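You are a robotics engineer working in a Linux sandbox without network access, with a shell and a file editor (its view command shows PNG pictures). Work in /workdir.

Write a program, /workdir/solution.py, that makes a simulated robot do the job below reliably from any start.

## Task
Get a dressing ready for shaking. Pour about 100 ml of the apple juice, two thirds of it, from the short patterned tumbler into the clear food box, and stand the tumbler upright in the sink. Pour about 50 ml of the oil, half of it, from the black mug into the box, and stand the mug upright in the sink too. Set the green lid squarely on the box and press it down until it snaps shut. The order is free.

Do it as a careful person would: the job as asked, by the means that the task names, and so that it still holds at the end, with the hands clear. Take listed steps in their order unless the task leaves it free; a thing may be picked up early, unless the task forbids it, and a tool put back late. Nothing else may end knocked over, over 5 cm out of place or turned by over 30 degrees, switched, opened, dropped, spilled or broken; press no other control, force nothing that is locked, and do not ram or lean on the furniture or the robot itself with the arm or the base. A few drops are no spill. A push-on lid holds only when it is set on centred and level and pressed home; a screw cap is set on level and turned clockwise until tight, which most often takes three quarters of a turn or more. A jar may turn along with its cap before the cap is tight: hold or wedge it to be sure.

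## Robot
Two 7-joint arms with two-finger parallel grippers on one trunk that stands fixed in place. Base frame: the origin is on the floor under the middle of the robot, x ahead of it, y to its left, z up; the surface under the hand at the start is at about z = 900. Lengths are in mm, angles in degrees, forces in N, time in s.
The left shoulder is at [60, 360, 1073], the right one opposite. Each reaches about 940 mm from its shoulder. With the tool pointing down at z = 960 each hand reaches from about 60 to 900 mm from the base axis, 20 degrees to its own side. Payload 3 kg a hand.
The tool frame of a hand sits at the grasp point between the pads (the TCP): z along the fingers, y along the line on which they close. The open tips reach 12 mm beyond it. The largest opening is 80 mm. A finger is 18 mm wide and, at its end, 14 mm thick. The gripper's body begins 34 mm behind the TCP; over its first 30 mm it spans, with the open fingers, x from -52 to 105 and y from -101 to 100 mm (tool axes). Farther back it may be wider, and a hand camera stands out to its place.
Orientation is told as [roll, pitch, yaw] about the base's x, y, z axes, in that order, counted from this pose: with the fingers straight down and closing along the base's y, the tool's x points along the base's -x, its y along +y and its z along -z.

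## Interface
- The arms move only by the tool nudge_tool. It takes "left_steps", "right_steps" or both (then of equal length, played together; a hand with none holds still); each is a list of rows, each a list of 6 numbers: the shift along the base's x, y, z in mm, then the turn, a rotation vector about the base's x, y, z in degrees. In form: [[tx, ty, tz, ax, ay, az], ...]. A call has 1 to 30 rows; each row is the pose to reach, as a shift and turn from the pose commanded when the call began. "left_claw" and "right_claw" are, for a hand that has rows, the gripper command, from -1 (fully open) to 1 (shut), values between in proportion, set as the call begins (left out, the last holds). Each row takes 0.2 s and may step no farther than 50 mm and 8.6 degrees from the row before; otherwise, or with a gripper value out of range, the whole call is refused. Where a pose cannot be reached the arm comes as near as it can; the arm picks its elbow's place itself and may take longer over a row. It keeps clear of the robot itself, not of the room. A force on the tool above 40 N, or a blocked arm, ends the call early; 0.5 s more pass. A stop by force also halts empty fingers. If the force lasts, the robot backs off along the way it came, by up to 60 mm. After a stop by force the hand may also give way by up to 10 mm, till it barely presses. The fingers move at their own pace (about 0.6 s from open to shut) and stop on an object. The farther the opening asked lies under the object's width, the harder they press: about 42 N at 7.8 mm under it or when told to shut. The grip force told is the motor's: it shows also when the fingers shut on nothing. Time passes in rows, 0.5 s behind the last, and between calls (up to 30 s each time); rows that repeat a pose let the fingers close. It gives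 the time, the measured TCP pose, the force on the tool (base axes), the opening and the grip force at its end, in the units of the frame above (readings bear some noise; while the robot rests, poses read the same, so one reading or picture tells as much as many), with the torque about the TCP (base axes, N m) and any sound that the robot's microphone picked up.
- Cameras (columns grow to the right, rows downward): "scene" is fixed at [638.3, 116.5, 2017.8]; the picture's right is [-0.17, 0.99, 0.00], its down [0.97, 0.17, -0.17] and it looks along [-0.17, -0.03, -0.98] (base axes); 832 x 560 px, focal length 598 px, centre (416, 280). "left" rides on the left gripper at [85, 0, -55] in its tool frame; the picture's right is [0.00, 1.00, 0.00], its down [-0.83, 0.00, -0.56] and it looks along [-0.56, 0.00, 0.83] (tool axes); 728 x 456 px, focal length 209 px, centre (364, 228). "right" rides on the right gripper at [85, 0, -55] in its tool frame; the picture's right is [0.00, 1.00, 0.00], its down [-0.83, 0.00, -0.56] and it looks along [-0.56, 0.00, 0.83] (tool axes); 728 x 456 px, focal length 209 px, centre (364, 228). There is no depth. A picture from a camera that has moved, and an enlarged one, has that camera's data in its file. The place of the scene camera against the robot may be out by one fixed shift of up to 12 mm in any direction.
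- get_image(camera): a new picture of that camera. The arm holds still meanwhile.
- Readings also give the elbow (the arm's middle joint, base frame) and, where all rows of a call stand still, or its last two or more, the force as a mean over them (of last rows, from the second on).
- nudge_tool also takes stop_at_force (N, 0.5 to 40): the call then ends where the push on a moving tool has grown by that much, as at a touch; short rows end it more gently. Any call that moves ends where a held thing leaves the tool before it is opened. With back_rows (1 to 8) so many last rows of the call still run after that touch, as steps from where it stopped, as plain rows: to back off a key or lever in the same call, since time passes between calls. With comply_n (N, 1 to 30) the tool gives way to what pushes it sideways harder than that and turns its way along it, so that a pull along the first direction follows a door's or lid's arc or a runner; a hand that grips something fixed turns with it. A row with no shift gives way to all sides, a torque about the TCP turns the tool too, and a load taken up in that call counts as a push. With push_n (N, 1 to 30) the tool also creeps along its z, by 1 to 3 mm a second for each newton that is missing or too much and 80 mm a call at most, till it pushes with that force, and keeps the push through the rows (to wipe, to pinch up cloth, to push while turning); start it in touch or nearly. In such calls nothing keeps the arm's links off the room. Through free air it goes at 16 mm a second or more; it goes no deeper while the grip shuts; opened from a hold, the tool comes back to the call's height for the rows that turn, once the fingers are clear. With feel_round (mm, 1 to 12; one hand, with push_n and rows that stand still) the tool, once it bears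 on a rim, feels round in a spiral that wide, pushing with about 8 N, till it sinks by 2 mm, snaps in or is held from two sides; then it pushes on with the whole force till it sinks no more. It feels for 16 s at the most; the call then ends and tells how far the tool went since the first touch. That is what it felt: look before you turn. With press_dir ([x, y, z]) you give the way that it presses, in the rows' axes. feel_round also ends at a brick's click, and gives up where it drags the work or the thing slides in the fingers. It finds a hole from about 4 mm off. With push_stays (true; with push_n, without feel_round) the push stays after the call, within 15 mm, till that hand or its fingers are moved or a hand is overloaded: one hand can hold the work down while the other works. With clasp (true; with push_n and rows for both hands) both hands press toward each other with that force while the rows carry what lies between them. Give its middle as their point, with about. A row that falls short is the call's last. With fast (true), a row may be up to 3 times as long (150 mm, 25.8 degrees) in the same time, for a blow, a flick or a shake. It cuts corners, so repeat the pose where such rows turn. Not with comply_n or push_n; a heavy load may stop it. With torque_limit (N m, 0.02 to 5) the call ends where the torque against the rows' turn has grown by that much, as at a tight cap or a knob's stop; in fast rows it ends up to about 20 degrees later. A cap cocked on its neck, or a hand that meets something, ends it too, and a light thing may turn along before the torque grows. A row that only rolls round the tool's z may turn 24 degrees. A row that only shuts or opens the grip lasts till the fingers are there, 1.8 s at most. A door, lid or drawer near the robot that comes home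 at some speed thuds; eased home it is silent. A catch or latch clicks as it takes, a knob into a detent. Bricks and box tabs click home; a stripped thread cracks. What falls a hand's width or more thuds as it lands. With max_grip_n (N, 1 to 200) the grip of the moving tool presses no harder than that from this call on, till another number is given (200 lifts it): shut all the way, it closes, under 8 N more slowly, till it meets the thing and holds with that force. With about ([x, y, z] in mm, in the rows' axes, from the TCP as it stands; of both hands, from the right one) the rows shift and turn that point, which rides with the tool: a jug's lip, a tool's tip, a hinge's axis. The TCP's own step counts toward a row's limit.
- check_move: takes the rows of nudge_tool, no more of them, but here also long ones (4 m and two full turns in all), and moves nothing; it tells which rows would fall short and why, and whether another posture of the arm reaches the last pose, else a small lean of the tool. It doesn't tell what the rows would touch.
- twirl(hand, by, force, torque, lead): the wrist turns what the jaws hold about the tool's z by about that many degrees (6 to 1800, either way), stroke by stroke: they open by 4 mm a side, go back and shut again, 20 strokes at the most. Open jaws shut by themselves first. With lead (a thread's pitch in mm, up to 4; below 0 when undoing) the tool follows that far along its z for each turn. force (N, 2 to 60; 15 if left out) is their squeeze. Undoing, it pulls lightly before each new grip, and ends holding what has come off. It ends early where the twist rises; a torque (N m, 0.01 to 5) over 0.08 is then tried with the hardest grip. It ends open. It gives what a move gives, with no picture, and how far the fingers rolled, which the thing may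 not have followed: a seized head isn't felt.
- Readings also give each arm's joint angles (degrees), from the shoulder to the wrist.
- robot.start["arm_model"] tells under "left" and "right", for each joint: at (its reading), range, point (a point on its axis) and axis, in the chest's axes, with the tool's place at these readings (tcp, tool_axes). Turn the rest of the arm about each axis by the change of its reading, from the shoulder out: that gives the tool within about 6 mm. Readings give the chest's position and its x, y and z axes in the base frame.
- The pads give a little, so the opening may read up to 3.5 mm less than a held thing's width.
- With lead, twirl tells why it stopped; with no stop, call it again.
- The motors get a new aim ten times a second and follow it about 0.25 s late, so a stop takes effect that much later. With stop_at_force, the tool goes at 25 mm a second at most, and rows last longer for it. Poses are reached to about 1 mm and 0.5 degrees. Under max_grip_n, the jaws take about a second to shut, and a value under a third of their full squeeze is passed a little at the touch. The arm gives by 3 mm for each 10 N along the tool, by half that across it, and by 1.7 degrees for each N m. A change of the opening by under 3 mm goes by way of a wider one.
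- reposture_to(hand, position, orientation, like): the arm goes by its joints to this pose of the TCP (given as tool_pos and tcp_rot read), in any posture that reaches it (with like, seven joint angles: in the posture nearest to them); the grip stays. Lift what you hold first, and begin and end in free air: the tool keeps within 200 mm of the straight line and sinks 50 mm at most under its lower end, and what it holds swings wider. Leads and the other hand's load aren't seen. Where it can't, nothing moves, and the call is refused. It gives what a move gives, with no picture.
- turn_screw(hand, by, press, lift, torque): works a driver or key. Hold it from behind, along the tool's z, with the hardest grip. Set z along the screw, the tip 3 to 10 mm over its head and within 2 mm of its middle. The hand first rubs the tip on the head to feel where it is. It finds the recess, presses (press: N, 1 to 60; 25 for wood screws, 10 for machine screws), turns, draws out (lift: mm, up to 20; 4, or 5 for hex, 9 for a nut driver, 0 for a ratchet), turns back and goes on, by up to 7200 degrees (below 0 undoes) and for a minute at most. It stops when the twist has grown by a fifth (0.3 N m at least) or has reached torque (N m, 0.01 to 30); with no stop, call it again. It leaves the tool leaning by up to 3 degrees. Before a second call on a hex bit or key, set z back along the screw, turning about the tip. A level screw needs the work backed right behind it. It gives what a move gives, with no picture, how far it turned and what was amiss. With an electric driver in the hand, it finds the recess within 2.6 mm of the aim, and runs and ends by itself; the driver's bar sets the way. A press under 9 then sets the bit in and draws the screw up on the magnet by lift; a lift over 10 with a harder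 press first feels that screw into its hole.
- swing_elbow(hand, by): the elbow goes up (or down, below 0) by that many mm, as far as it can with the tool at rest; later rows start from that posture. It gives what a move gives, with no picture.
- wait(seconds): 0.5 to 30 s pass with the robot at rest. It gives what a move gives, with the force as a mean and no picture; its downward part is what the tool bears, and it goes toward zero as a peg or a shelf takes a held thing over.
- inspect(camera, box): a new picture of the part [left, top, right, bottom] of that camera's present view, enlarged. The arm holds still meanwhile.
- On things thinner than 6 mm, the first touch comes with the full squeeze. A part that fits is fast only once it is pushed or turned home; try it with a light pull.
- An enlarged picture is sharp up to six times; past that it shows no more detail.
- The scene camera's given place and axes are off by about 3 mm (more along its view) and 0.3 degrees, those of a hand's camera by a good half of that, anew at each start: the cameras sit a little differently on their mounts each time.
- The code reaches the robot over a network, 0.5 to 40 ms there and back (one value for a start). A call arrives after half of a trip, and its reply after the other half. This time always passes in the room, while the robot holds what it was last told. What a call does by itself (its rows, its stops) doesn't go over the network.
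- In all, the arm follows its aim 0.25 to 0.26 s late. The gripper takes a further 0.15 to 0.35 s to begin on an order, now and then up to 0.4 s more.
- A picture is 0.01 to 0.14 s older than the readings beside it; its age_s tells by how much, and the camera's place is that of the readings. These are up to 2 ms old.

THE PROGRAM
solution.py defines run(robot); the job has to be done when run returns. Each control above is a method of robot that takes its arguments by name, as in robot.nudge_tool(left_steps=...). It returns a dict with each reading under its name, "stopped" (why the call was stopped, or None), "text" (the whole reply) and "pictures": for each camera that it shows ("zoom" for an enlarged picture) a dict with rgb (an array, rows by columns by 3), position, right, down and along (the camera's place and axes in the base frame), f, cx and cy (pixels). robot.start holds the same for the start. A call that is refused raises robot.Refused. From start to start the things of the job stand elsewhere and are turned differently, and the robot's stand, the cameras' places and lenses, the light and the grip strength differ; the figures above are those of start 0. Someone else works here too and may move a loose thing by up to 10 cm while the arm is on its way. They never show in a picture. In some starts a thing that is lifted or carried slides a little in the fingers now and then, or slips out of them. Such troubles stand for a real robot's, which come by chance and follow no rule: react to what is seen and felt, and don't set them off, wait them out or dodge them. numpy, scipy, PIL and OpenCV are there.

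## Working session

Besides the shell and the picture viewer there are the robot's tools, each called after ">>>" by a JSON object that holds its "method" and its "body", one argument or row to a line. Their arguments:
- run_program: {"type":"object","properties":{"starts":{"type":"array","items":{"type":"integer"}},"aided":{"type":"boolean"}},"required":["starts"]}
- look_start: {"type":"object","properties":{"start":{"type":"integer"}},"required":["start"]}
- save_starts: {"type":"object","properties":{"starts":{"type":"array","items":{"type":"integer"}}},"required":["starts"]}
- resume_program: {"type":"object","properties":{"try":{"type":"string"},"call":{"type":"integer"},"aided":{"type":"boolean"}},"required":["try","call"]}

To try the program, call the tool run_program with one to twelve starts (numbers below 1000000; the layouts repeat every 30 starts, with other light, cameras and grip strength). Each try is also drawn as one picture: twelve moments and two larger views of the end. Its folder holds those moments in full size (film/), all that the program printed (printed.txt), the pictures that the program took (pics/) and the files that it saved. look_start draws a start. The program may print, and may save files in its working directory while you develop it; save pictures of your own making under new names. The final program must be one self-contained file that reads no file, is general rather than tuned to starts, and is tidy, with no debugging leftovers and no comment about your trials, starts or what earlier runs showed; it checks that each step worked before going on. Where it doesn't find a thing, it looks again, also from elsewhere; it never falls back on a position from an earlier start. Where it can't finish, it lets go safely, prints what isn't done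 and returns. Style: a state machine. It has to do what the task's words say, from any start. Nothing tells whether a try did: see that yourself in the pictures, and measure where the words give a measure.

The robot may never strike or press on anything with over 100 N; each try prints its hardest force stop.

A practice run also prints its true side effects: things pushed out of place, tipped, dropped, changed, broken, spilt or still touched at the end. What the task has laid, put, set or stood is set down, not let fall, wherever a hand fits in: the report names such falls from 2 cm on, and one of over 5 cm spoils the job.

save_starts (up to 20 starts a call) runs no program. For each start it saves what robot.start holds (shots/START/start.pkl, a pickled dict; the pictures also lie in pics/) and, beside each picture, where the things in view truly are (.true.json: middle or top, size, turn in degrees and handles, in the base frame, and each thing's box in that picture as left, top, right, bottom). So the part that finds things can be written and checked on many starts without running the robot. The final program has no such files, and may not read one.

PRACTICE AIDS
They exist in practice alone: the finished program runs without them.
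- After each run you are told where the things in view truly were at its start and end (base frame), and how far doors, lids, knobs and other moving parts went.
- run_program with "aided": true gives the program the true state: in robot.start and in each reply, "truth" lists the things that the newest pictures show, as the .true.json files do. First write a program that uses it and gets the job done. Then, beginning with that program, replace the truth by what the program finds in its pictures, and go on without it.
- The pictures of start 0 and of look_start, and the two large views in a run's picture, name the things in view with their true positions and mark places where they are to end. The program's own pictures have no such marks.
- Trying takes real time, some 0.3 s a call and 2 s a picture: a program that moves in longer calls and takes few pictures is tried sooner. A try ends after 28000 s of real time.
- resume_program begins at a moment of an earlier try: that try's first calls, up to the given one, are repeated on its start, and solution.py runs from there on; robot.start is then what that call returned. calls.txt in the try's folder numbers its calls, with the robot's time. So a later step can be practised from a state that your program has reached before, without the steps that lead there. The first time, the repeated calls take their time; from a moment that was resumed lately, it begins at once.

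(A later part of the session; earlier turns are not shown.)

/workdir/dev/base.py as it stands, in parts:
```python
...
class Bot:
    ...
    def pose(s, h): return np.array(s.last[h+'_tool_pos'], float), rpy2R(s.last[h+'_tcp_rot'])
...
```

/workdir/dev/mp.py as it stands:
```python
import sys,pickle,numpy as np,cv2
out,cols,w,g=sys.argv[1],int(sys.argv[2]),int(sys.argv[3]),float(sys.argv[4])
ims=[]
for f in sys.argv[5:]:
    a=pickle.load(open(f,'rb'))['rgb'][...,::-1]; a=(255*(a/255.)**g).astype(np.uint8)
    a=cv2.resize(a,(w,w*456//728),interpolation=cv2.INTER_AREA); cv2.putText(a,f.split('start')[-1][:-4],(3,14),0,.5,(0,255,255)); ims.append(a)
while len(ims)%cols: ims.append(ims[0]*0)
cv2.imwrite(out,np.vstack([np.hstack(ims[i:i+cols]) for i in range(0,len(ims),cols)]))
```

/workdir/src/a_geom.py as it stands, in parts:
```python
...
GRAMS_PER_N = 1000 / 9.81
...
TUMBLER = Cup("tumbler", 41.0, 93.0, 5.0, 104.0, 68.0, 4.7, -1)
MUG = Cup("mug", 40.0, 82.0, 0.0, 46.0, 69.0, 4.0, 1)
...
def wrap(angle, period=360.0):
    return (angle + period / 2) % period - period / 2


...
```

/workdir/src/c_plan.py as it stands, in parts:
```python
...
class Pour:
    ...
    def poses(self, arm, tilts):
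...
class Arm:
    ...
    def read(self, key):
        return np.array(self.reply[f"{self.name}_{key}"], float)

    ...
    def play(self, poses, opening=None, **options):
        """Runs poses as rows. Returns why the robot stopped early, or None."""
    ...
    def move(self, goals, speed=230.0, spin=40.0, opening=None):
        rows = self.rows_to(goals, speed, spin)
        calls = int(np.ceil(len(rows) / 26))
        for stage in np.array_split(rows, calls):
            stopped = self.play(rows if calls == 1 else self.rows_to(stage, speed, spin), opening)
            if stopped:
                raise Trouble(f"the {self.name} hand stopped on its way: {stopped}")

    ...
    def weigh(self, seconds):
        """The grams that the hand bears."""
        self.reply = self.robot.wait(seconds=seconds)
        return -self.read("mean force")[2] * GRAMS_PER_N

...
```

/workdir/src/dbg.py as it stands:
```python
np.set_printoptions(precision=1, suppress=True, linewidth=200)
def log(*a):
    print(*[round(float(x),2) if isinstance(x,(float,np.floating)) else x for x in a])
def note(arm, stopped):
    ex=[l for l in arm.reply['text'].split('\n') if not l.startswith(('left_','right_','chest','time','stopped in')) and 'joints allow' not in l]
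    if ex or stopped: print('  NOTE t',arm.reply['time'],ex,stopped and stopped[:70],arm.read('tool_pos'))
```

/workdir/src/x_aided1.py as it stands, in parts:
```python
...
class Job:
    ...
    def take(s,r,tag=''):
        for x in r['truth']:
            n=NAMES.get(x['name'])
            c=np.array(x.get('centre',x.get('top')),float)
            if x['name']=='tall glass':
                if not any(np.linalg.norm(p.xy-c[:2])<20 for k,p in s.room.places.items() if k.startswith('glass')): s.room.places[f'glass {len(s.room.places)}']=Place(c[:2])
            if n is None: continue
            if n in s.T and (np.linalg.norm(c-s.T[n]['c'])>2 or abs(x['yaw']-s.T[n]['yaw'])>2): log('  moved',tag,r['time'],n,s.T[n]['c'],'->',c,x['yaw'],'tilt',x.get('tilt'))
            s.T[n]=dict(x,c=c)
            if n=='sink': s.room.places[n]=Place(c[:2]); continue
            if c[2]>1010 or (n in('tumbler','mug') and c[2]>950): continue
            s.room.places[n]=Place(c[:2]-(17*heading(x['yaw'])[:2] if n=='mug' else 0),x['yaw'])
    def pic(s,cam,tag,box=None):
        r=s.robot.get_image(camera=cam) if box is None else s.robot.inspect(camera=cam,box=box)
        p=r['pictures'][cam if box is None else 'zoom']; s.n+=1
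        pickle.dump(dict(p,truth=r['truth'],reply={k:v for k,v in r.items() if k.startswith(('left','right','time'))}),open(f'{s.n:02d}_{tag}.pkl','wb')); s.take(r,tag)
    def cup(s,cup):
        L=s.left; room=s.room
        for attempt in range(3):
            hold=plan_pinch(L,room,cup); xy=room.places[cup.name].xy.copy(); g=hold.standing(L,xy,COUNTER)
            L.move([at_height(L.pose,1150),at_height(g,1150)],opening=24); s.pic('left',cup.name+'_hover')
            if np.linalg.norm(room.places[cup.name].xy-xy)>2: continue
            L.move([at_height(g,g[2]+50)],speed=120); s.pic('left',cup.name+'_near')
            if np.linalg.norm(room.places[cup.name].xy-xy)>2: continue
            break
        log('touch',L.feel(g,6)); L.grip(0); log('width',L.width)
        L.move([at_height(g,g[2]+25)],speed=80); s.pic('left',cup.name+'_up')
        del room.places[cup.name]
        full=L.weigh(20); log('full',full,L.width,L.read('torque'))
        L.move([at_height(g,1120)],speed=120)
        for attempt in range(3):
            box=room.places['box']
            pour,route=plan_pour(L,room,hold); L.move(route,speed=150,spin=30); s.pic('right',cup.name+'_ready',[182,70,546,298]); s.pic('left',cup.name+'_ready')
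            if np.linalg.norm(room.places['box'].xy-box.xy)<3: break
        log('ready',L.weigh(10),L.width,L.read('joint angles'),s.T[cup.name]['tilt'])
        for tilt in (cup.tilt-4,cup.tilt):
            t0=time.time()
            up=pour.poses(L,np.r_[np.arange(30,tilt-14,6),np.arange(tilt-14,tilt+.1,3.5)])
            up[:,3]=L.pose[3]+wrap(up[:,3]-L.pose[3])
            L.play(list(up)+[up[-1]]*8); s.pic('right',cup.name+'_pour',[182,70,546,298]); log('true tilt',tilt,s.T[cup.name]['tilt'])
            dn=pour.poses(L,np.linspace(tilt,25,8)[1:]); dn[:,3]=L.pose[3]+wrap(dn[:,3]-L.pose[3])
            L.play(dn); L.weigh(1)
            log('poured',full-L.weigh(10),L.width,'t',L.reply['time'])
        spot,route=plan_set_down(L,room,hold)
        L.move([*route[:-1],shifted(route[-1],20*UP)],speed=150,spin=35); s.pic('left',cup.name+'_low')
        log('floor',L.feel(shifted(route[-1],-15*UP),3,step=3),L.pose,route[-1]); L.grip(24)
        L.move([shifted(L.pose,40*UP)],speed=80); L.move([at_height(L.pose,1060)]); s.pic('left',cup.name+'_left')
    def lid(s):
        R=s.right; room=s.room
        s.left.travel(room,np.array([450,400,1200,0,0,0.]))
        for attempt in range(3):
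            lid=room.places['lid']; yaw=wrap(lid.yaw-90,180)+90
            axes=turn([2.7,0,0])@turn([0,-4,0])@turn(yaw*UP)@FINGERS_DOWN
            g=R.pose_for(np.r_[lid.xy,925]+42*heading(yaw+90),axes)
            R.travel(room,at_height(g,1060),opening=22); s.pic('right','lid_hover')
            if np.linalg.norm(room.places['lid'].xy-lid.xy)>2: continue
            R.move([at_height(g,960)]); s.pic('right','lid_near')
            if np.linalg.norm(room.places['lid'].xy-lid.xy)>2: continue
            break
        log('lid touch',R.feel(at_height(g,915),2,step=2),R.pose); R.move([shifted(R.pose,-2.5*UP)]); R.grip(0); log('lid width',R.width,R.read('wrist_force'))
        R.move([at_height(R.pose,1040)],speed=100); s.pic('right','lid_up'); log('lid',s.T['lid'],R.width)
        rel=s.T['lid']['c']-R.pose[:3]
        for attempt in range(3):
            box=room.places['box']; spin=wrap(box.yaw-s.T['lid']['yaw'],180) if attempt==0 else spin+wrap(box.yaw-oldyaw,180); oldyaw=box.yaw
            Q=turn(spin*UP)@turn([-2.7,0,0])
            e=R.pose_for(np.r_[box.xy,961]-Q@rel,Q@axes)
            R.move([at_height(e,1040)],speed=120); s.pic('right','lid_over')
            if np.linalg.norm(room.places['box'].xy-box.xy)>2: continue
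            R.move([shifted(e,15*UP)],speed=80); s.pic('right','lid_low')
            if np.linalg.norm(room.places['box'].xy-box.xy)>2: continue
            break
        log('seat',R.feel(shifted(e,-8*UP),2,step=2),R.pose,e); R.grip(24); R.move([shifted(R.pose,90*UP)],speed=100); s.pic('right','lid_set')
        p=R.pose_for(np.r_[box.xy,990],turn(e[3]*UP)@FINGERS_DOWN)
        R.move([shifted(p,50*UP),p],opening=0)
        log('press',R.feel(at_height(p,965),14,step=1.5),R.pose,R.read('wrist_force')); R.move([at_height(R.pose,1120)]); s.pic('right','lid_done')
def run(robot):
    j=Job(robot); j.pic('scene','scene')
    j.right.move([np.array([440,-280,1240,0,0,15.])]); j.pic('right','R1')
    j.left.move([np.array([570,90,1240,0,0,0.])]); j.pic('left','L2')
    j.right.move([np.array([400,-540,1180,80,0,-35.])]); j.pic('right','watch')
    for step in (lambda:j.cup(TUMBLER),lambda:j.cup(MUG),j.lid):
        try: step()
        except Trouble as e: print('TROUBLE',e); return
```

```bash
cd /workdir/src; sed -i "s/log('  moved',tag,r\['time'\],n/log('  moved',tag,n/" x_aided1.py; sed -i "s/if n in s.T and (np/if n in s.T and n!=s.held and (np/; s/s.T={}; /s.T={}; s.held=None; /; s/log('touch',L.feel(g,6));/log('touch',L.feel(g,6)); s.held=cup.name;/; s/log('lid touch'/s.held='lid'; log('lid touch'/" x_aided1.py;  sed -i "s/p=r\['pictures'\]\[cam if box is None else 'zoom'\]; s.n+=1/p=r['pictures'][cam if box is None else 'zoom']; s.n+=1; r.update({k:v for a in (s.left,s.right) for k,v in a.reply.items() if k.startswith(a.name)})/; s/; s.take(r,tag)$/; s.take(r,tag)\n        if s.held: log('    ',tag,s.held,s.T[s.held]['c'],s.T[s.held]['yaw'],s.T[s.held]['tilt'])/" x_aided1.py; cat a_geom.py c_plan.py dbg.py x_aided1.py > ../solution.py; python -m py_compile ../solution.py
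```

```text
(no output)
```

>>> {"method": "run_program", "body": {
  "starts": [0,1,2,3],
  "aided": true
}}

```text
start 0: the program ran to its end; ended at 255 s after 94 calls; force stops 0; side effects: none; picture: runs/014_start0/film.png
truly, at the start (base frame, mm): patterned tumbler middle [752.0, 59.0, 946.0], turned -78.0 degrees; food box middle [477.0, -135.0, 930.0], turned 19.0 degrees; sink bowl top [721.0, 408.0, 750.0], turned -90.0 degrees; mug middle [379.0, 406.0, 941.0], turned -174.0 degrees; beer bottle middle [676.0, 124.0, 1004.0], turned -90.0 degrees; table fork middle [549.0, 162.0, 907.0], turned -17.0 degrees; lid middle [490.0, -321.0, 913.0], turned -90.0 degrees; dish drainer middle [798.0, -177.0, 950.0], turned -90.0 degrees; mixer tap spout middle [929.0, 528.0, 1170.0], turned to 24.0 degrees (shut 0.0, open 60.0); dish brush middle [589.0, 75.0, 922.0], turned -24.0 degrees; tall glass middle [810.0, 125.0, 964.0], turned -82.0 degrees; sink plug middle [465.0, 630.0, 913.0], turned -90.0 degrees
truly, at the end (base frame, mm): patterned tumbler middle [674.0, 303.0, 796.0], turned -138.0 degrees; food box middle [477.0, -135.0, 930.0], turned 19.0 degrees; sink bowl top [721.0, 408.0, 750.0], turned -90.0 degrees; mug middle [651.0, 489.0, 791.0], turned 81.0 degrees; lid middle [477.0, -135.0, 959.0], turned -161.0 degrees; dish brush middle [590.0, 78.0, 922.0], turned -24.0 degrees; beer bottle middle [676.0, 124.0, 1004.0], turned -90.0 degrees; table fork middle [549.0, 162.0, 907.0], turned -17.0 degrees; sink plug middle [465.0, 630.0, 913.0], turned -90.0 degrees; dish drainer middle [798.0, -177.0, 950.0], turned -90.0 degrees
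truly, parts that move: mixer tap spout turns from 0 (shut) to 60 (open) degrees: 24 at the start, 24 to 24 on the way, 24 at the end; soap pump slides from 0 (shut) to 11 (open) mm: -0 at the start, -0 to -0 on the way, -0 at the end; relief valve slides from 0 (shut) to 8 (open) mm: -0 at the start, -0 to -0 on the way, -0 at the end; sprayer plunger slides from 0 (shut) to 85 (open) mm: 0 at the start, 0 to 0 on the way, 0 at the end; tap lever turns from 0 (shut) to 40 (open) degrees: 0 at the start, 0 to 0 on the way, 0 at the end; thumb lever turns from 0 (shut) to 14 (open) degrees: -0 at the start, -0 to -0 on the way, -0 at the end
ed by as much [659.8 340.6 831.9]
floor True [ 659.8  340.6  831.9 -164.3    5.2   14.9] [ 661.   340.2  830.  -164.3    5.1   15. ]
     tumbler_left tumbler [674. 303. 796.] -138.0 0
pinch mug -284.0 [405.  444.2 969.  -14.    0.    0. ] -0.71 -0.71 -1.06
     mug_hover tumbler [674. 303. 796.] -138.0 0
     mug_near tumbler [674. 303. 796.] -138.0 0
touch False
width 5.2
     mug_up mug [380. 406. 966.] -173.0 1
full 383.28 5.2 [ 0.1 -0.1 -0. ]
pour 199.0 25 -0.24 [151.  132.9  57.4  37.2  35.4  36. ] [28.2 28.2 24.7 41.2 44.6 50.8] [ 464.6  154.3 1115.   -55.    11.3    5.3]
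     mug_ready mug [ 498. -111. 1034.] 105.0 25
     mug_ready mug [ 498. -111. 1034.] 105.0 25
ready 381.24 5.1 [  6.3  30.7  57.4  93.5 -53.3  72.1 -18.5] 25
     mug_pour mug [ 498. -110. 1038.] 107.0 65
true tilt 65.0 65
poured 18.35 5.2 t 185.0
     mug_pour mug [ 496. -111. 1034.] 107.0 69
true tilt 69.0 69
poured 43.83 5.2 t 203.2
set Place(xy=array([646., 473.]), yaw=86.0) -0.57 [54.8 66.2 29.8 29.8 28.3] [31.2 19.4 34.4 37.3 52.8] [ 602.3  161.1 1215.  -105.    11.3    5.3] [ 680.3  457.7  819.  -114.     0.     0. ]
     mug_low mug [651. 488. 810.] 81.0 1
  NOTE t 215.6 [] stopped in row 9 (left hand): the force on the tool changed by as much [681.6 457.9 821. ]
floor True [ 681.6  457.9  821.  -114.    -0.2    0.1] [ 680.3  457.7  819.  -114.     0.     0. ]
     mug_left mug [651. 489. 791.] 81.0 0
     lid_hover mug [651. 489. 791.] 81.0 0
     lid_near mug [651. 489. 791.] 81.0 0
  NOTE t 232.8 [] stopped in row 18 (right hand): the force on the tool changed by as mu [ 447.8 -320.5  929.6]
lid touch True [ 447.8 -320.5  929.6   89.9   -4.2   -2.6]
lid width 10.8 [-1.3  0.2  4.7]
     lid_up lid [ 492. -321. 1026.] -90.0 5
lid {'name': 'lid', 'centre': [492.0, -321.0, 1026.0], 'size': [170.0, 98.0, 17.0], 'yaw': -90.0, 'tilt': 5, 'foot_top_z': [1010.0, 1042.0], 'c': array([ 492., -321., 1026.])} 10.8
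     lid_over lid [ 478. -134. 1025.] -161.0 3
     lid_low lid [ 478. -134.  976.] -161.0 3
  NOTE t 244.0 [] stopped in row 4 (right hand): the force on the tool changed by as muc [463.9 -92.8 986.8]
seat True [463.9 -92.8 986.8  19.1  -3.8  -0.3] [463.7 -92.8 975.   19.   -4.   -0. ]
     lid_set lid [ 477. -135.  961.] -161.0 0
  NOTE t 253.1 ['heard: snap'] stopped in row 16 (right hand): the force on the tool changed by as mu [ 476.5 -134.2  976.5]
press True [ 476.5 -134.2  976.5   18.7   -0.3    0.2] [-0.1  0.1  1.2]
     lid_done lid [ 477. -135.  959.] -161.0 0

start 1: the program ran to its end; ended at 256 s after 95 calls; force stops 0; side effects: none; picture: runs/014_start1/film.png
truly, at the start (base frame, mm): patterned tumbler middle [652.0, 59.0, 946.0], turned -78.0 degrees; food box middle [434.0, -132.0, 930.0], turned -90.0 degrees; sink bowl top [621.0, 408.0, 750.0], turned -90.0 degrees; mug middle [318.0, 503.0, 941.0], turned 179.0 degrees; dish drainer middle [698.0, -177.0, 950.0], turned -90.0 degrees; beer bottle middle [576.0, 124.0, 1004.0], turned -90.0 degrees; dish brush middle [489.0, 75.0, 922.0], turned -24.0 degrees; table fork middle [449.0, 162.0, 907.0], turned -17.0 degrees; tall glass middle [710.0, 125.0, 964.0], turned -82.0 degrees; pressure sprayer bottle middle [891.0, 39.0, 993.0], turned -90.0 degrees; lid middle [390.0, -321.0, 913.0], turned -90.0 degrees; tall glass middle [810.0, 128.0, 964.0], turned -65.0 degrees; soap pump middle [868.0, 177.0, 1056.0], slid to -0.0 (shut 0.0, open 11.0); mixer tap spout middle [829.0, 528.0, 1170.0], turned to 24.0 degrees (shut 0.0, open 60.0); pump collar middle [872.0, 181.0, 973.0], turned -86.0 degrees
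truly, at the end (base frame, mm): patterned tumbler middle [547.0, 345.0, 796.0], turned -99.0 degrees; food box middle [434.0, -132.0, 930.0], turned -91.0 degrees; sink bowl top [621.0, 408.0, 750.0], turned -90.0 degrees; mug middle [581.0, 525.0, 791.0], turned 54.0 degrees; lid middle [434.0, -132.0, 961.0], turned -90.0 degrees; dish brush middle [489.0, 75.0, 923.0], turned -24.0 degrees; beer bottle middle [576.0, 124.0, 1004.0], turned -90.0 degrees; dish drainer middle [698.0, -177.0, 950.0], turned -90.0 degrees; table fork middle [449.0, 162.0, 907.0], turned -17.0 degrees; sink plug middle [365.0, 630.0, 913.0], turned -90.0 degrees; mixer tap spout middle [829.0, 528.0, 1170.0], turned to 24.0 degrees (shut 0.0, open 60.0); tall glass middle [710.0, 125.0, 964.0], turned -82.0 degrees
truly, parts that move: soap pump slides from 0 (shut) to 11 (open) mm: -0 at the start, -0 to -0 on the way, -0 at the end; mixer tap spout turns from 0 (shut) to 60 (open) degrees: 24 at the start, 24 to 24 on the way, 24 at the end; relief valve slides from 0 (shut) to 8 (open) mm: -0 at the start, -0 to -0 on the way, -0 at the end; sprayer plunger slides from 0 (shut) to 85 (open) mm: 0 at the start, 0 to 0 on the way, 0 at the end; thumb lever turns from 0 (shut) to 14 (open) degrees: -0 at the start, -0 to -0 on the way, -0 at the end; tap lever turns from 0 (shut) to 40 (open) degrees: 0 at the start, 0 to 0 on the way, 0 at the end
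 hand): the force on the tool changed by as muc [579.3 321.8 830. ]
floor True [ 579.3  321.8  830.  -125.6   -5.    15. ] [ 577.5  320.9  830.  -125.7   -5.1   15. ]
     tumbler_left tumbler [547. 345. 796.] -99.0 0
pinch mug 69.0 [348.4 537.7 969.  159.    0.    0. ] -0.9 -0.9 -1.61
     mug_hover tumbler [547. 345. 796.] -99.0 0
     mug_near tumbler [547. 345. 796.] -99.0 0
touch False
width 4.0
     mug_up mug [315. 503. 966.] 175.0 1
full 389.4 4.0 [ 0.1 -0.1  0. ]
pour 90.0 25 -0.93 [155.  177.8 107.2  37.   35.1  35.6] [14.1 17.6 21.9 27.1 22.9 24.2] [ 273.3  180.6 1160.    67.   -11.3   -5.3]
     mug_ready mug [ 450. -160. 1036.] -9.0 25
     mug_ready mug [ 450. -160. 1036.] -9.0 25
ready 381.24 3.6 [-57.4 -27.3 102.7 111.7  55.6  53.7  -5.1] 25
     mug_pour mug [ 450. -160. 1038.] -4.0 65
true tilt 65.0 65
poured 32.62 3.6 t 190.7
     mug_pour mug [ 450. -157. 1036.] -4.0 69
true tilt 69.0 69
poured 53.01 3.6 t 208.7
set Place(xy=array([571., 513.]), yaw=419.0) -0.3 [40.1 44.1 38.8 38.8 33.6] [33.1 23.4 24.9 39.9 40.5] [ 396.4  153.7 1079.9    7.   -11.3   -5.3] [594.6 483.9 819.   39.    0.    0. ]
     mug_low mug [579. 526. 810.] 54.0 1
  NOTE t 220.2 [] stopped in row 10 (left hand): the force on the tool changed by as muc [593.7 483.3 818.7]
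floor True [593.7 483.3 818.7  38.8  -0.1  -0.1] [594.6 483.9 819.   39.    0.    0. ]
     mug_left mug [581. 525. 791.] 54.0 0
     lid_hover mug [581. 525. 791.] 54.0 0
     lid_near mug [581. 525. 791.] 54.0 0
  NOTE t 235.5 [] stopped in row 18 (right hand): the force on the tool changed by as mu [ 349.  -321.5  929.6]
lid touch True [ 349.  -321.5  929.6   90.    -4.1   -2.7]
lid width 10.8 [-2.   0.3  6.1]
     lid_up lid [ 391. -322. 1026.] -90.0 5
lid {'name': 'lid', 'centre': [391.0, -322.0, 1026.0], 'size': [170.0, 98.0, 17.0], 'yaw': -90.0, 'tilt': 5, 'foot_top_z': [1010.0, 1043.0], 'c': array([ 391., -322., 1026.])} 10.7
     lid_over lid [ 437. -132. 1025.] -92.0 3
     lid_low lid [ 436. -132.  977.] -91.0 3
  NOTE t 246.5 [] stopped in row 5 (right hand): the force on the tool changed by as muc [ 392.4 -130.7  987.1]
seat True [ 392.4 -130.7  987.1   88.7   -3.8   -0.1] [ 392.  -130.1  975.    89.    -4.    -0. ]
     lid_set lid [ 436. -132.  965.] -92.0 7
  NOTE t 254.6 [] stopped in row 11 (right hand): the force on the tool changed by as mu [ 433.9 -131.8  980.6]
press True [ 433.9 -131.8  980.6   88.9   -0.1    0.1] [-0.4  0.1 -0.2]
     lid_done lid [ 434. -132.  961.] -90.0 0

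start 2: the program ran to its end; ended at 256 s after 95 calls; force stops 0; side effects: none; picture: runs/014_start2/film.png
truly, at the start (base frame, mm): patterned tumbler middle [752.0, 109.0, 946.0], turned -78.0 degrees; food box middle [582.0, -79.0, 930.0], turned 86.0 degrees; sink bowl top [721.0, 458.0, 750.0], turned -90.0 degrees; mug middle [377.0, 363.0, 941.0], turned 124.0 degrees; table fork middle [549.0, 212.0, 907.0], turned -17.0 degrees; beer bottle middle [676.0, 174.0, 1004.0], turned -90.0 degrees; lid middle [490.0, -271.0, 913.0], turned -90.0 degrees; dish brush middle [589.0, 125.0, 922.0], turned -24.0 degrees; dish drainer middle [798.0, -127.0, 950.0], turned -90.0 degrees; sink plug middle [465.0, 680.0, 913.0], turned -90.0 degrees; tall glass middle [810.0, 175.0, 964.0], turned -82.0 degrees
truly, at the end (base frame, mm): patterned tumbler middle [672.0, 352.0, 796.0], turned -137.0 degrees; food box middle [582.0, -79.0, 930.0], turned 86.0 degrees; sink bowl top [721.0, 458.0, 750.0], turned -90.0 degrees; mug middle [664.0, 557.0, 791.0], turned 64.0 degrees; lid middle [582.0, -79.0, 959.0], turned -94.0 degrees; dish brush middle [589.0, 128.0, 922.0], turned -24.0 degrees; dish drainer middle [798.0, -127.0, 950.0], turned -90.0 degrees; beer bottle middle [676.0, 174.0, 1004.0], turned -90.0 degrees; table fork middle [549.0, 212.0, 907.0], turned -17.0 degrees; tall glass middle [810.0, 175.0, 964.0], turned -82.0 degrees; sink plug middle [465.0, 680.0, 913.0], turned -90.0 degrees; tall glass middle [910.0, 178.0, 964.0], turned -65.0 degrees
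truly, parts that move: relief valve slides from 0 (shut) to 8 (open) mm: -0 at the start, -0 to -0 on the way, -0 at the end; sprayer plunger slides from 0 (shut) to 85 (open) mm: 0 at the start, 0 to 0 on the way, 0 at the end; soap pump slides from 0 (shut) to 11 (open) mm: -0 at the start, -0 to -0 on the way, -0 at the end; thumb lever turns from 0 (shut) to 14 (open) degrees: -0 at the start, -0 to -0 on the way, -0 at the end; tap lever turns from 0 (shut) to 40 (open) degrees: 0 at the start, 0 to 0 on the way, 0 at the end; mixer tap spout turns from 0 (shut) to 60 (open) degrees: 24 at the start, 24 to 24 on the way, 24 at the end
 106.4 [] stopped in row 9 (left hand): the force on the tool changed by as much [660.4 391.  831.3]
floor True [ 660.4  391.   831.3 -164.2    5.    14.9] [ 661.   390.2  830.  -164.3    5.1   15. ]
     tumbler_left tumbler [672. 352. 796.] -137.0 0
pinch mug 14.0 [422.9 358.  969.  104.    0.    0. ] -0.55 -0.55 -0.88
     mug_hover tumbler [672. 352. 796.] -137.0 0
     mug_near tumbler [672. 352. 796.] -137.0 0
touch False
width 5.1
     mug_up mug [378. 363. 965.] 124.0 0
full 381.24 5.2 [ 0.  -0.1  0. ]
pour 86.0 25 -0.29 [151.  126.3  47.2  30.6  30.9  35.9] [26.4 29.4 42.2 47.  43.5 43.3] [ 493.   117.8 1115.    37.5  -11.3   -5.3]
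     mug_ready mug [ 595. -109. 1036.] -8.0 25
     mug_ready mug [ 595. -109. 1036.] -8.0 25
ready 375.13 5.1 [ 6.7 22.8 38.5 98.5  7.5 48.2  7.9] 25
     mug_pour mug [ 598. -108. 1037.] -6.0 65
true tilt 65.0 65
poured 26.5 5.1 t 188.8
     mug_pour mug [ 598. -106. 1036.] -6.0 69
true tilt 69.0 69
poured 39.76 5.1 t 206.8
set Place(xy=array([656., 543.]), yaw=424.0) -0.28 [33.4 39.2 46.  46.  35. ] [47.3 36.5 38.5 55.7 59.1] [ 512.6  196.8 1079.9    7.5  -11.3   -5.3] [682. 516. 819.  44.   0.   0.]
     mug_low mug [662. 554. 809.] 64.0 0
  NOTE t 218.4 [] stopped in row 10 (left hand): the force on the tool changed by as muc [682.5 515.3 819.8]
floor True [682.5 515.3 819.8  43.6   0.2  -0.1] [682. 516. 819.  44.   0.   0.]
     mug_left mug [664. 557. 791.] 64.0 0
     lid_hover mug [664. 557. 791.] 64.0 0
     lid_near mug [664. 557. 791.] 64.0 0
  NOTE t 234.0 [] stopped in row 19 (right hand): the force on the tool changed by as mu [ 449.  -270.2  929.8]
lid touch True [ 449.  -270.2  929.8   90.    -4.3   -2.8]
lid width 11.1 [-1.3 -0.4  6.9]
     lid_up lid [ 492. -270. 1024.] -90.0 3
lid {'name': 'lid', 'centre': [492.0, -270.0, 1024.0], 'size': [170.0, 98.0, 17.0], 'yaw': -90.0, 'tilt': 3, 'foot_top_z': [1010.0, 1037.0], 'c': array([ 492., -270., 1024.])} 11.1
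     lid_over lid [ 581.  -79. 1023.] -94.0 1
     lid_low lid [581. -80. 975.] -94.0 1
  NOTE t 245.5 [] stopped in row 7 (right hand): the force on the tool changed by as muc [537.3 -75.5 984. ]
seat True [537.3 -75.5 984.   85.9  -4.2  -0.1] [539.1 -75.4 977.   86.   -4.   -0. ]
     lid_set lid [582. -79. 961.] -94.0 0
  NOTE t 254.6 ['heard: snap'] stopped in row 16 (right hand): the force on the tool changed by as mu [583.1 -79.6 976.4]
press True [583.1 -79.6 976.4  86.    0.3  -0.1] [-0.5 -0.2  1.1]
     lid_done lid [582. -79. 959.] -94.0 0

start 3: the program ran to its end; ended at 255 s after 94 calls; force stops 0; side effects: none; picture: runs/014_start3/film.png
truly, at the start (base frame, mm): patterned tumbler middle [752.0, 9.0, 946.0], turned -78.0 degrees; food box middle [427.0, -178.0, 930.0], turned 38.0 degrees; sink bowl top [721.0, 358.0, 750.0], turned -90.0 degrees; mug middle [384.0, 431.0, 941.0], turned -150.0 degrees; lid middle [490.0, -371.0, 913.0], turned -90.0 degrees; beer bottle middle [676.0, 74.0, 1004.0], turned -90.0 degrees; dish brush middle [589.0, 25.0, 922.0], turned -24.0 degrees; mixer tap spout middle [929.0, 478.0, 1170.0], turned to 24.0 degrees (shut 0.0, open 60.0); table fork middle [549.0, 112.0, 907.0], turned -17.0 degrees; dish drainer middle [798.0, -227.0, 950.0], turned -90.0 degrees; tall glass middle [810.0, 75.0, 964.0], turned -82.0 degrees; soap pump middle [968.0, 127.0, 1056.0], slid to -0.0 (shut 0.0, open 11.0)
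truly, at the end (base frame, mm): patterned tumbler middle [673.0, 252.0, 796.0], turned -137.0 degrees; food box middle [428.0, -178.0, 930.0], turned 38.0 degrees; sink bowl top [721.0, 358.0, 750.0], turned -90.0 degrees; mug middle [643.0, 434.0, 791.0], turned -148.0 degrees; lid middle [428.0, -178.0, 959.0], turned -142.0 degrees; sink plug middle [465.0, 580.0, 913.0], turned -90.0 degrees; dish brush middle [590.0, 28.0, 922.0], turned -24.0 degrees; beer bottle middle [676.0, 74.0, 1004.0], turned -90.0 degrees; table fork middle [549.0, 112.0, 907.0], turned -17.0 degrees; dish drainer middle [798.0, -227.0, 950.0], turned -90.0 degrees; spoon middle [475.0, 750.0, 909.0], turned -78.0 degrees
truly, parts that move: mixer tap spout turns from 0 (shut) to 60 (open) degrees: 24 at the start, 24 to 24 on the way, 24 at the end; soap pump slides from 0 (shut) to 11 (open) mm: -0 at the start, -0 to -0 on the way, -0 at the end; relief valve slides from 0 (shut) to 8 (open) mm: -0 at the start, -0 to -0 on the way, -0 at the end; sprayer plunger slides from 0 (shut) to 85 (open) mm: 0 at the start, 0 to 0 on the way, 0 at the end; tap lever turns from 0 (shut) to 40 (open) degrees: 0 at the start, 0 to 0 on the way, 0 at the end; thumb lever turns from 0 (shut) to 14 (open) degrees: -0 at the start, -0 to -0 on the way, -0 at the end
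changed by as muc [661.1 290.2 830.4]
floor True [ 661.1  290.2  830.4 -164.3    5.1   15. ] [ 661.   290.2  830.  -164.3    5.1   15. ]
     tumbler_left tumbler [673. 252. 796.] -137.0 0
pinch mug -40.0 [427.4 415.4 969.   50.    0.    0. ] -0.43 -0.43 -0.64
     mug_hover tumbler [673. 252. 796.] -137.0 0
     mug_near tumbler [673. 252. 796.] -137.0 0
touch False
width 4.7
     mug_up mug [385. 430. 965.] -149.0 1
full 380.22 4.5 [-0.1 -0.1  0. ]
pour 38.0 -25 -0.25 [151.  132.8  57.2  37.   35.1  35.6] [30.4 28.8 40.3 43.9 46.3 47.6] [ 414.6   98.7 1115.    11.5  -11.3    5.3]
     mug_ready mug [ 395. -182. 1036.] 134.0 25
     mug_ready mug [ 395. -182. 1036.] 134.0 25
ready 380.22 4.5 [21.5 25.7 38.4 91.9 10.2 65.5 25.5] 25
     mug_pour mug [ 395. -180. 1037.] 131.0 65
true tilt 65.0 65
poured 16.31 4.5 t 186.3
     mug_pour mug [ 396. -180. 1035.] 131.0 69
true tilt 69.0 69
poured 33.64 4.5 t 204.8
set Place(xy=array([656., 443.]), yaw=-150.0) -0.29 [40.2 44.5 37.5 37.5 33. ] [44.8 49.  53.8 59.3 62.5] [ 543.2  100.5 1079.9   11.5  -11.3    5.3] [684.7 418.9 819.   50.    0.    0. ]
     mug_low mug [641. 435. 810.] -149.0 1
  NOTE t 216.3 [] stopped in row 10 (left hand): the force on the tool changed by as muc [685.3 418.9 819.3]
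floor True [685.3 418.9 819.3  49.8  -0.   -0.1] [684.7 418.9 819.   50.    0.    0. ]
     mug_left mug [643. 434. 791.] -148.0 0
     lid_hover mug [643. 434. 791.] -148.0 0
     lid_near mug [643. 434. 791.] -148.0 0
  NOTE t 232.3 [] stopped in row 18 (right hand): the force on the tool changed by as mu [ 447.4 -370.9  929.7]
lid touch True [ 447.4 -370.9  929.7   89.7   -4.1   -2.9]
lid width 10.8 [-0.9 -0.8  5.1]
     lid_up lid [ 492. -372. 1027.] -90.0 5
lid {'name': 'lid', 'centre': [492.0, -372.0, 1027.0], 'size': [170.0, 98.0, 17.0], 'yaw': -90.0, 'tilt': 5, 'foot_top_z': [1010.0, 1043.0], 'c': array([ 492., -372., 1027.])} 10.8
     lid_over lid [ 427. -177. 1026.] -142.0 3
     lid_low lid [ 427. -176.  973.] -142.0 3
  NOTE t 243.8 [] stopped in row 5 (right hand): the force on the tool changed by as muc [ 400.7 -141.4  985.4]
seat True [ 400.7 -141.4  985.4   38.2   -3.8   -0.1] [ 400.9 -141.8  973.9   38.    -4.    -0. ]
     lid_set lid [ 427. -177.  964.] -142.0 4
  NOTE t 252.9 ['heard: snap'] stopped in row 15 (right hand): the force on the tool changed by as mu [ 427.9 -178.2  976.2]
press True [ 427.9 -178.2  976.2   38.    -0.1    0.4] [1.  0.2 1.3]
     lid_done lid [ 428. -178.  959.] -142.0 0
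```

```bash
cd /workdir; for s in 0 1 2 3; do grep -E "^(full|ready|poured|true|width|pour |set )|moved" runs/014_start$s/printed.txt | cut -c1-150 | head -9; done; ls runs/014_start0; python dev/mp.py dev/m.png 3 600 0.6 runs/014_start0/*{tumbler_hover,tumbler_near,tumbler_up,tumbler_ready,tumbler_pour,tumbler_low,tumbler_left}.pkl
```

```text
width 5.8
full 491.34 5.8 [0.  0.2 0. ]
pour 199.0 -25 -0.66 [21.4 47.1 73.  36.8 34.8 37.5] [26.2 28.6 44.9 45.8 50.6 51.5] [ 615.1  -17.8 1160.  -166.6   -6.6   20. ]
ready 489.3 5.8 [  11.1    8.9   37.8  115.5  -38.9   37.2 -154. ] 24
true tilt 64.0 62
poured 71.36 5.6 t 80.6
true tilt 68.0 67
poured 103.98 5.6 t 98.5
set Place(xy=array([671., 303.]), yaw=222.0) -0.23 [40.  42.5 56.5 56.5 34.3] [51.  30.6 31.7 46.6 43.1] [ 478.2  117.8 1083.4 -196.6   -6.6   20. ] [
width 5.6
full 489.3 5.6 [-0.1 -0.2  0. ]
pour 72.0 -25 -1.41 [18.6 25.3 25.  36.8 35.  37.6] [21.  26.9 43.8 44.  27.8 17.5] [ 562.2  -66.  1115.  -138.4    6.3    9.5]
ready 477.06 5.5 [  10.9   14.2   46.3  109.4   -8.6   43.1 -110.9] 23
true tilt 64.0 62
poured 63.2 5.5 t 77.1
true tilt 68.0 66
poured 87.67 5.4 t 95.0
set Place(xy=array([546., 343.]), yaw=262.0) -0.34 [40.4 50.7 37.5 44.8 28.7] [42.9 33.8 34.1 44.5 40.3] [ 396.4   69.9 1110.  -148.4    6.3    9.5] [
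width 6.1
full 489.3 6.0 [0.1 0.2 0. ]
pour 266.0 -25 -0.57 [ 25.6  60.2 106.1  36.8  34.8  37.5] [24.4 24.9 30.  37.8 39.  19. ] [ 641.9   43.6 1215.  -133.1   -6.6   20. ]
ready 489.3 6.0 [  23.2   21.2   27.2   92.4  -40.1   80.1 -101.1] 24
true tilt 64.0 62
poured 74.41 6.0 t 78.6
true tilt 68.0 66
poured 87.67 5.6 t 96.4
set Place(xy=array([671., 353.]), yaw=222.0) -0.2 [40.  41.4 43.6 56.5 34.3] [47.6 35.3 35.5 39.4 36.2] [ 505.   179.2 1083.4 -163.1   -6.6   20. ] [ 
width 5.7
full 488.28 5.7 [0.  0.2 0. ]
pour 38.0 25 -0.86 [18.6 29.1 50.  36.8 35.  37.6] [22.5 23.9 33.2 41.2 44.1 46.9] [ 547.7  -87.4 1115.   -91.6   -6.3    9.5]
ready 478.08 5.7 [ 32.4  25.   29.   85.2   3.4  82.3 -19.7] 23
true tilt 64.0 62
poured 66.26 5.4 t 77.4
true tilt 68.0 66
poured 93.78 5.4 t 95.5
set Place(xy=array([671., 253.]), yaw=222.0) -0.26 [40.  40.8 55.8 56.5 34.3] [41.3 45.1 44.1 51.1 43.5] [ 410.8   48.3 1083.4 -121.6   -6.3    9.5] [
01_scene.pkl
02_R1.pkl
03_L2.pkl
04_watch.pkl
05_tumbler_hover.pkl
06_tumbler_near.pkl
07_tumbler_up.pkl
08_tumbler_ready.pkl
09_tumbler_ready.pkl
10_tumbler_pour.pkl
11_tumbler_pour.pkl
12_tumbler_low.pkl
13_tumbler_left.pkl
14_mug_hover.pkl
15_mug_near.pkl
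16_mug_up.pkl
17_mug_ready.pkl
18_mug_ready.pkl
19_mug_pour.pkl
20_mug_pour.pkl
21_mug_low.pkl
22_mug_left.pkl
23_lid_hover.pkl
24_lid_near.pkl
25_lid_up.pkl
26_lid_over.pkl
27_lid_low.pkl
28_lid_set.pkl
29_lid_done.pkl
calls.txt
film
film.png
pics
printed.txt
solution.py
```

View /workdir/dev/m.png

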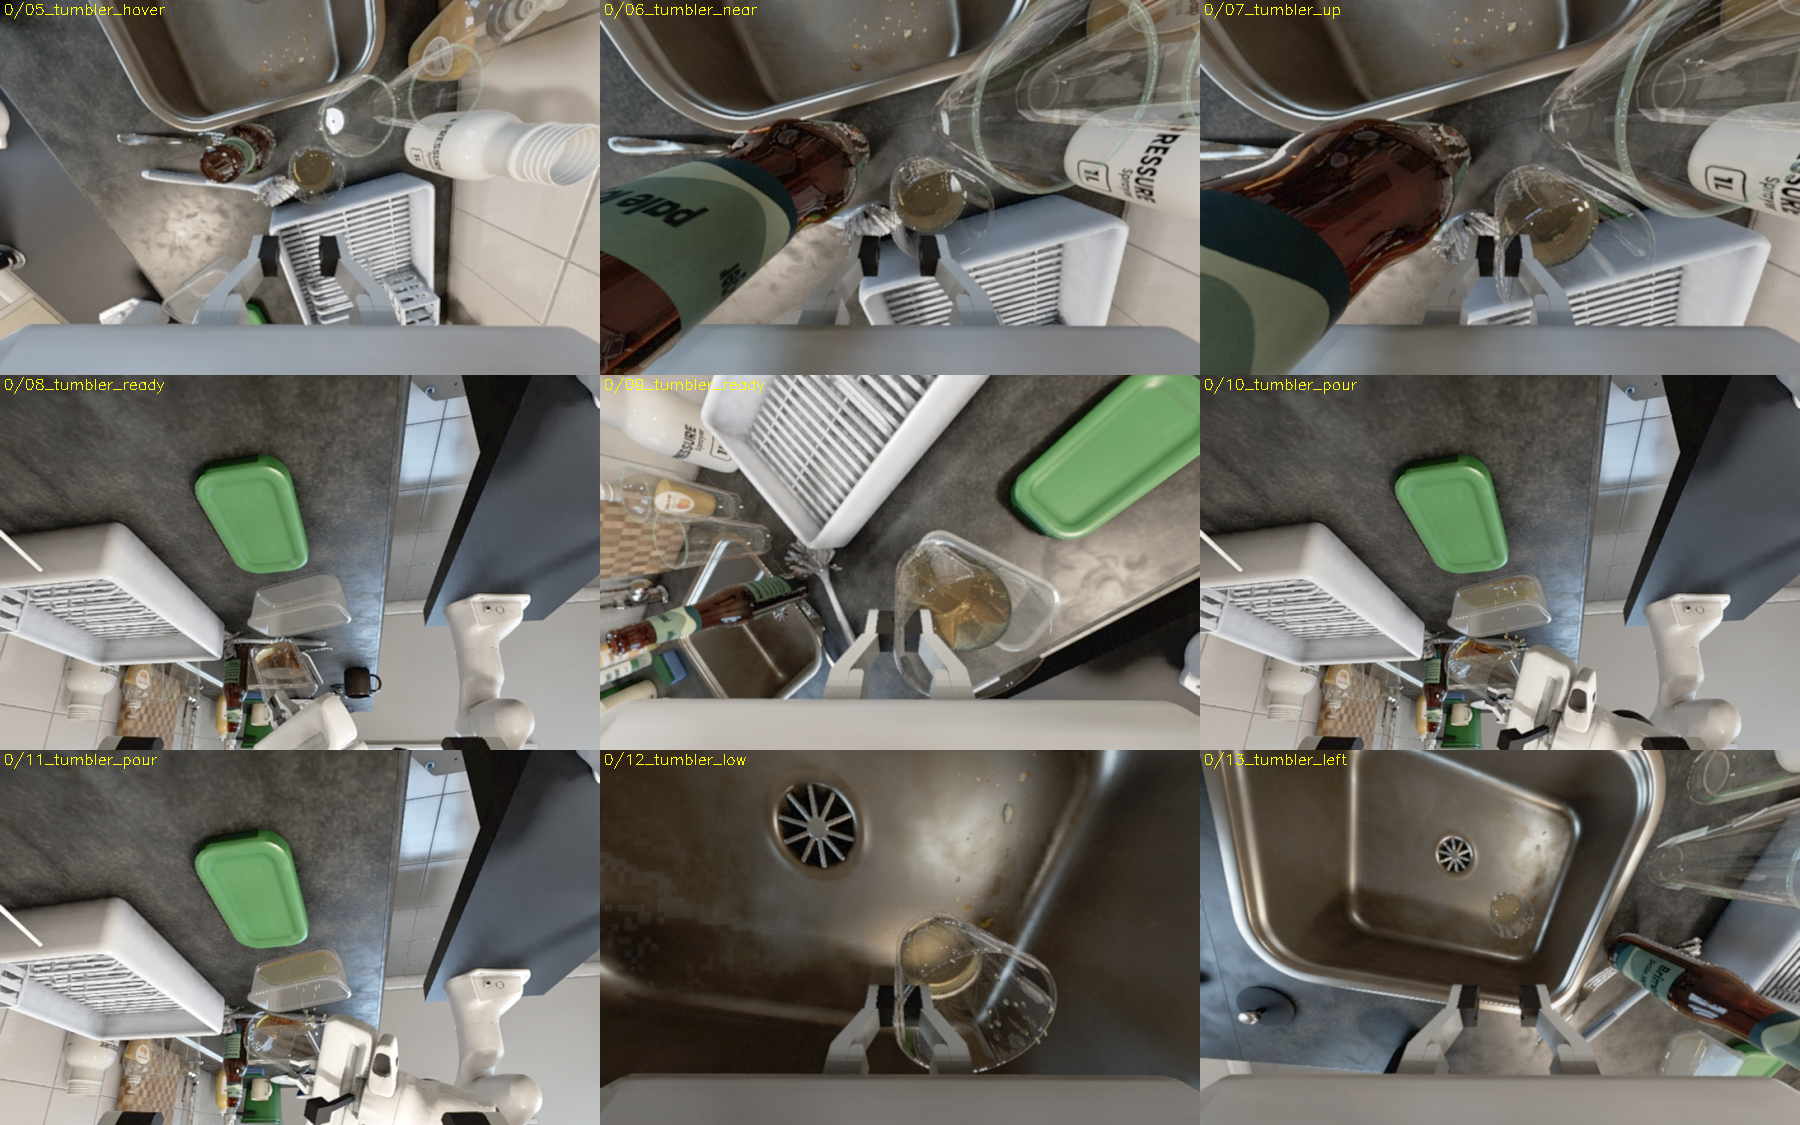

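```bash
cd /workdir; python -c "
import pickle
p=pickle.load(open('runs/014_start0/11_tumbler_pour.pkl','rb'))
for t in p['truth']: print(t)
"; cd src; python - <<'EOF'
s=open('x_aided1.py').read()
i=s.index("        log('ready'"); j=s.index("        spot,route=plan_set_down")
s=s[:i]+'''        def series(tag,n,T):
            v=[]
            for k in range(n): L.weigh(T); v.append(L.read('mean force')*GRAMS_PER_N)
            v=np.array(v); log(tag,'z',-v[:,2],'mean',-v.mean(0),'sd',v.std(0,ddof=1))
        series('ready',12,5)
        for tilt,n in ((cup.tilt,20),(100,15)):
            up=pour.poses(L,np.r_[np.arange(30,cup.tilt-14,6),np.arange(cup.tilt-14,tilt+.1,3.5)])
            up[:,3]=L.pose[3]+wrap(up[:,3]-L.pose[3])
            L.play(list(up)+[up[-1]]*n); s.pic('right',cup.name+'_pour',[182,70,546,298]); log('true tilt',tilt,s.T[cup.name]['tilt'])
            dn=pour.poses(L,np.linspace(tilt,25,12)[1:]); dn[:,3]=L.pose[3]+wrap(dn[:,3]-L.pose[3])
            L.play(dn); series('after',10,5)
'''+s[j:]
s=s.replace("full=L.weigh(20); log('full',full,L.width,L.read('torque'))","log('full',[round(L.weigh(5)) for k in range(8)])")
s=s.replace("    for step in (lambda:j.cup(TUMBLER),lambda:j.cup(MUG),j.lid):","""    for pose in ([570,90,1240,0,0,0.],[570,90,1240,0,25,0.],[500,0,1200,60,0,25.]):
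        j.left.move([np.array(pose)]); v=np.array([j.left.weigh(5) for k in range(12)]); log('empty',v,v.mean(),v.std())
    for step in (lambda:j.cup(TUMBLER),lambda:j.cup(MUG)):""")
open('x_aided2.py','w').write(s)
EOF
cat a_geom.py c_plan.py dbg.py x_aided2.py > ../solution.py; echo "
_run=run
def run(robot):
    import contextlib
    with open('log.txt','w') as f, contextlib.redirect_stdout(f): _run(robot)
" >> ../solution.py; python -m py_compile ../solution.py
```

```text
{'name': 'patterned tumbler', 'centre': [506.0, -127.0, 1029.0], 'size': [83.0, 83.0, 93.0], 'yaw': 133.0, 'tilt': 67, 'foot_top_z': [957.0, 1101.0]}
{'name': 'food box', 'centre': [477.0, -135.0, 930.0], 'size': [162.0, 90.0, 61.0], 'yaw': 19.0, 'tilt': 0, 'foot_top_z': [900.0, 961.0]}
{'name': 'sink bowl', 'top': [721.0, 408.0, 750.0], 'size': [360.0, 280.0], 'yaw': -90.0}
{'name': 'mug', 'centre': [379.0, 406.0, 941.0], 'size': [115.0, 81.0, 82.0], 'yaw': -174.0, 'tilt': 0, 'foot_top_z': [900.0, 982.0]}
{'name': 'lid', 'centre': [490.0, -321.0, 913.0], 'size': [170.0, 98.0, 17.0], 'yaw': -90.0, 'tilt': 3, 'foot_top_z': [900.0, 927.0]}
{'name': 'dish brush', 'centre': [590.0, 78.0, 922.0], 'size': [277.0, 79.0, 56.0], 'yaw': -24.0, 'tilt': 149, 'foot_top_z': [877.0, 966.0]}
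{'name': 'beer bottle', 'centre': [676.0, 124.0, 1004.0], 'size': [59.0, 59.0, 207.0], 'yaw': -90.0, 'tilt': 0, 'foot_top_z': [900.0, 1107.0]}
{'name': 'table fork', 'centre': [549.0, 162.0, 907.0], 'size': [203.0, 27.0, 14.0], 'yaw': -17.0, 'tilt': 0, 'foot_top_z': [900.0, 914.0]}
{'name': 'dish drainer', 'centre': [798.0, -177.0, 950.0], 'size': [340.0, 290.0, 100.0], 'yaw': -90.0, 'tilt': 0, 'foot_top_z': [900.0, 1000.0]}
{'name': 'relief valve', 'centre': [728.0, -563.0, 960.0], 'handles': [[728.0, -563.0, 961.0]], 'moves': 'slides', 'axis': [0.32, -0.21, 0.92], 'now': -0.0, 'shut_open': [0.0, 8.0]}
{'name': 'sprayer plunger', 'centre': [715.0, -579.0, 928.0], 'handles': [[712.0, -602.0, 924.0]], 'moves': 'slides', 'axis': [-0.15, -0.97, -0.18], 'now': 0.0, 'shut_open': [0.0, 85.0]}
{'name': 'sprayer pump head', 'centre': [739.0, -472.0, 945.0], 'size': [181.0, 70.0, 216.0], 'yaw': -5.0, 'tilt': 100, 'foot_top_z': [862.0, 1027.0]}
{'name': 'tall glass', 'centre': [810.0, 125.0, 964.0], 'size': [86.0, 86.0, 129.0], 'yaw': -82.0, 'tilt': 0, 'foot_top_z': [900.0, 1029.0]}
{'name': 'funnel', 'centre': [705.0, -715.0, 962.0], 'size': [135.0, 115.0, 125.0], 'yaw': -90.0, 'tilt': 0, 'foot_top_z': [900.0, 1025.0]}
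```

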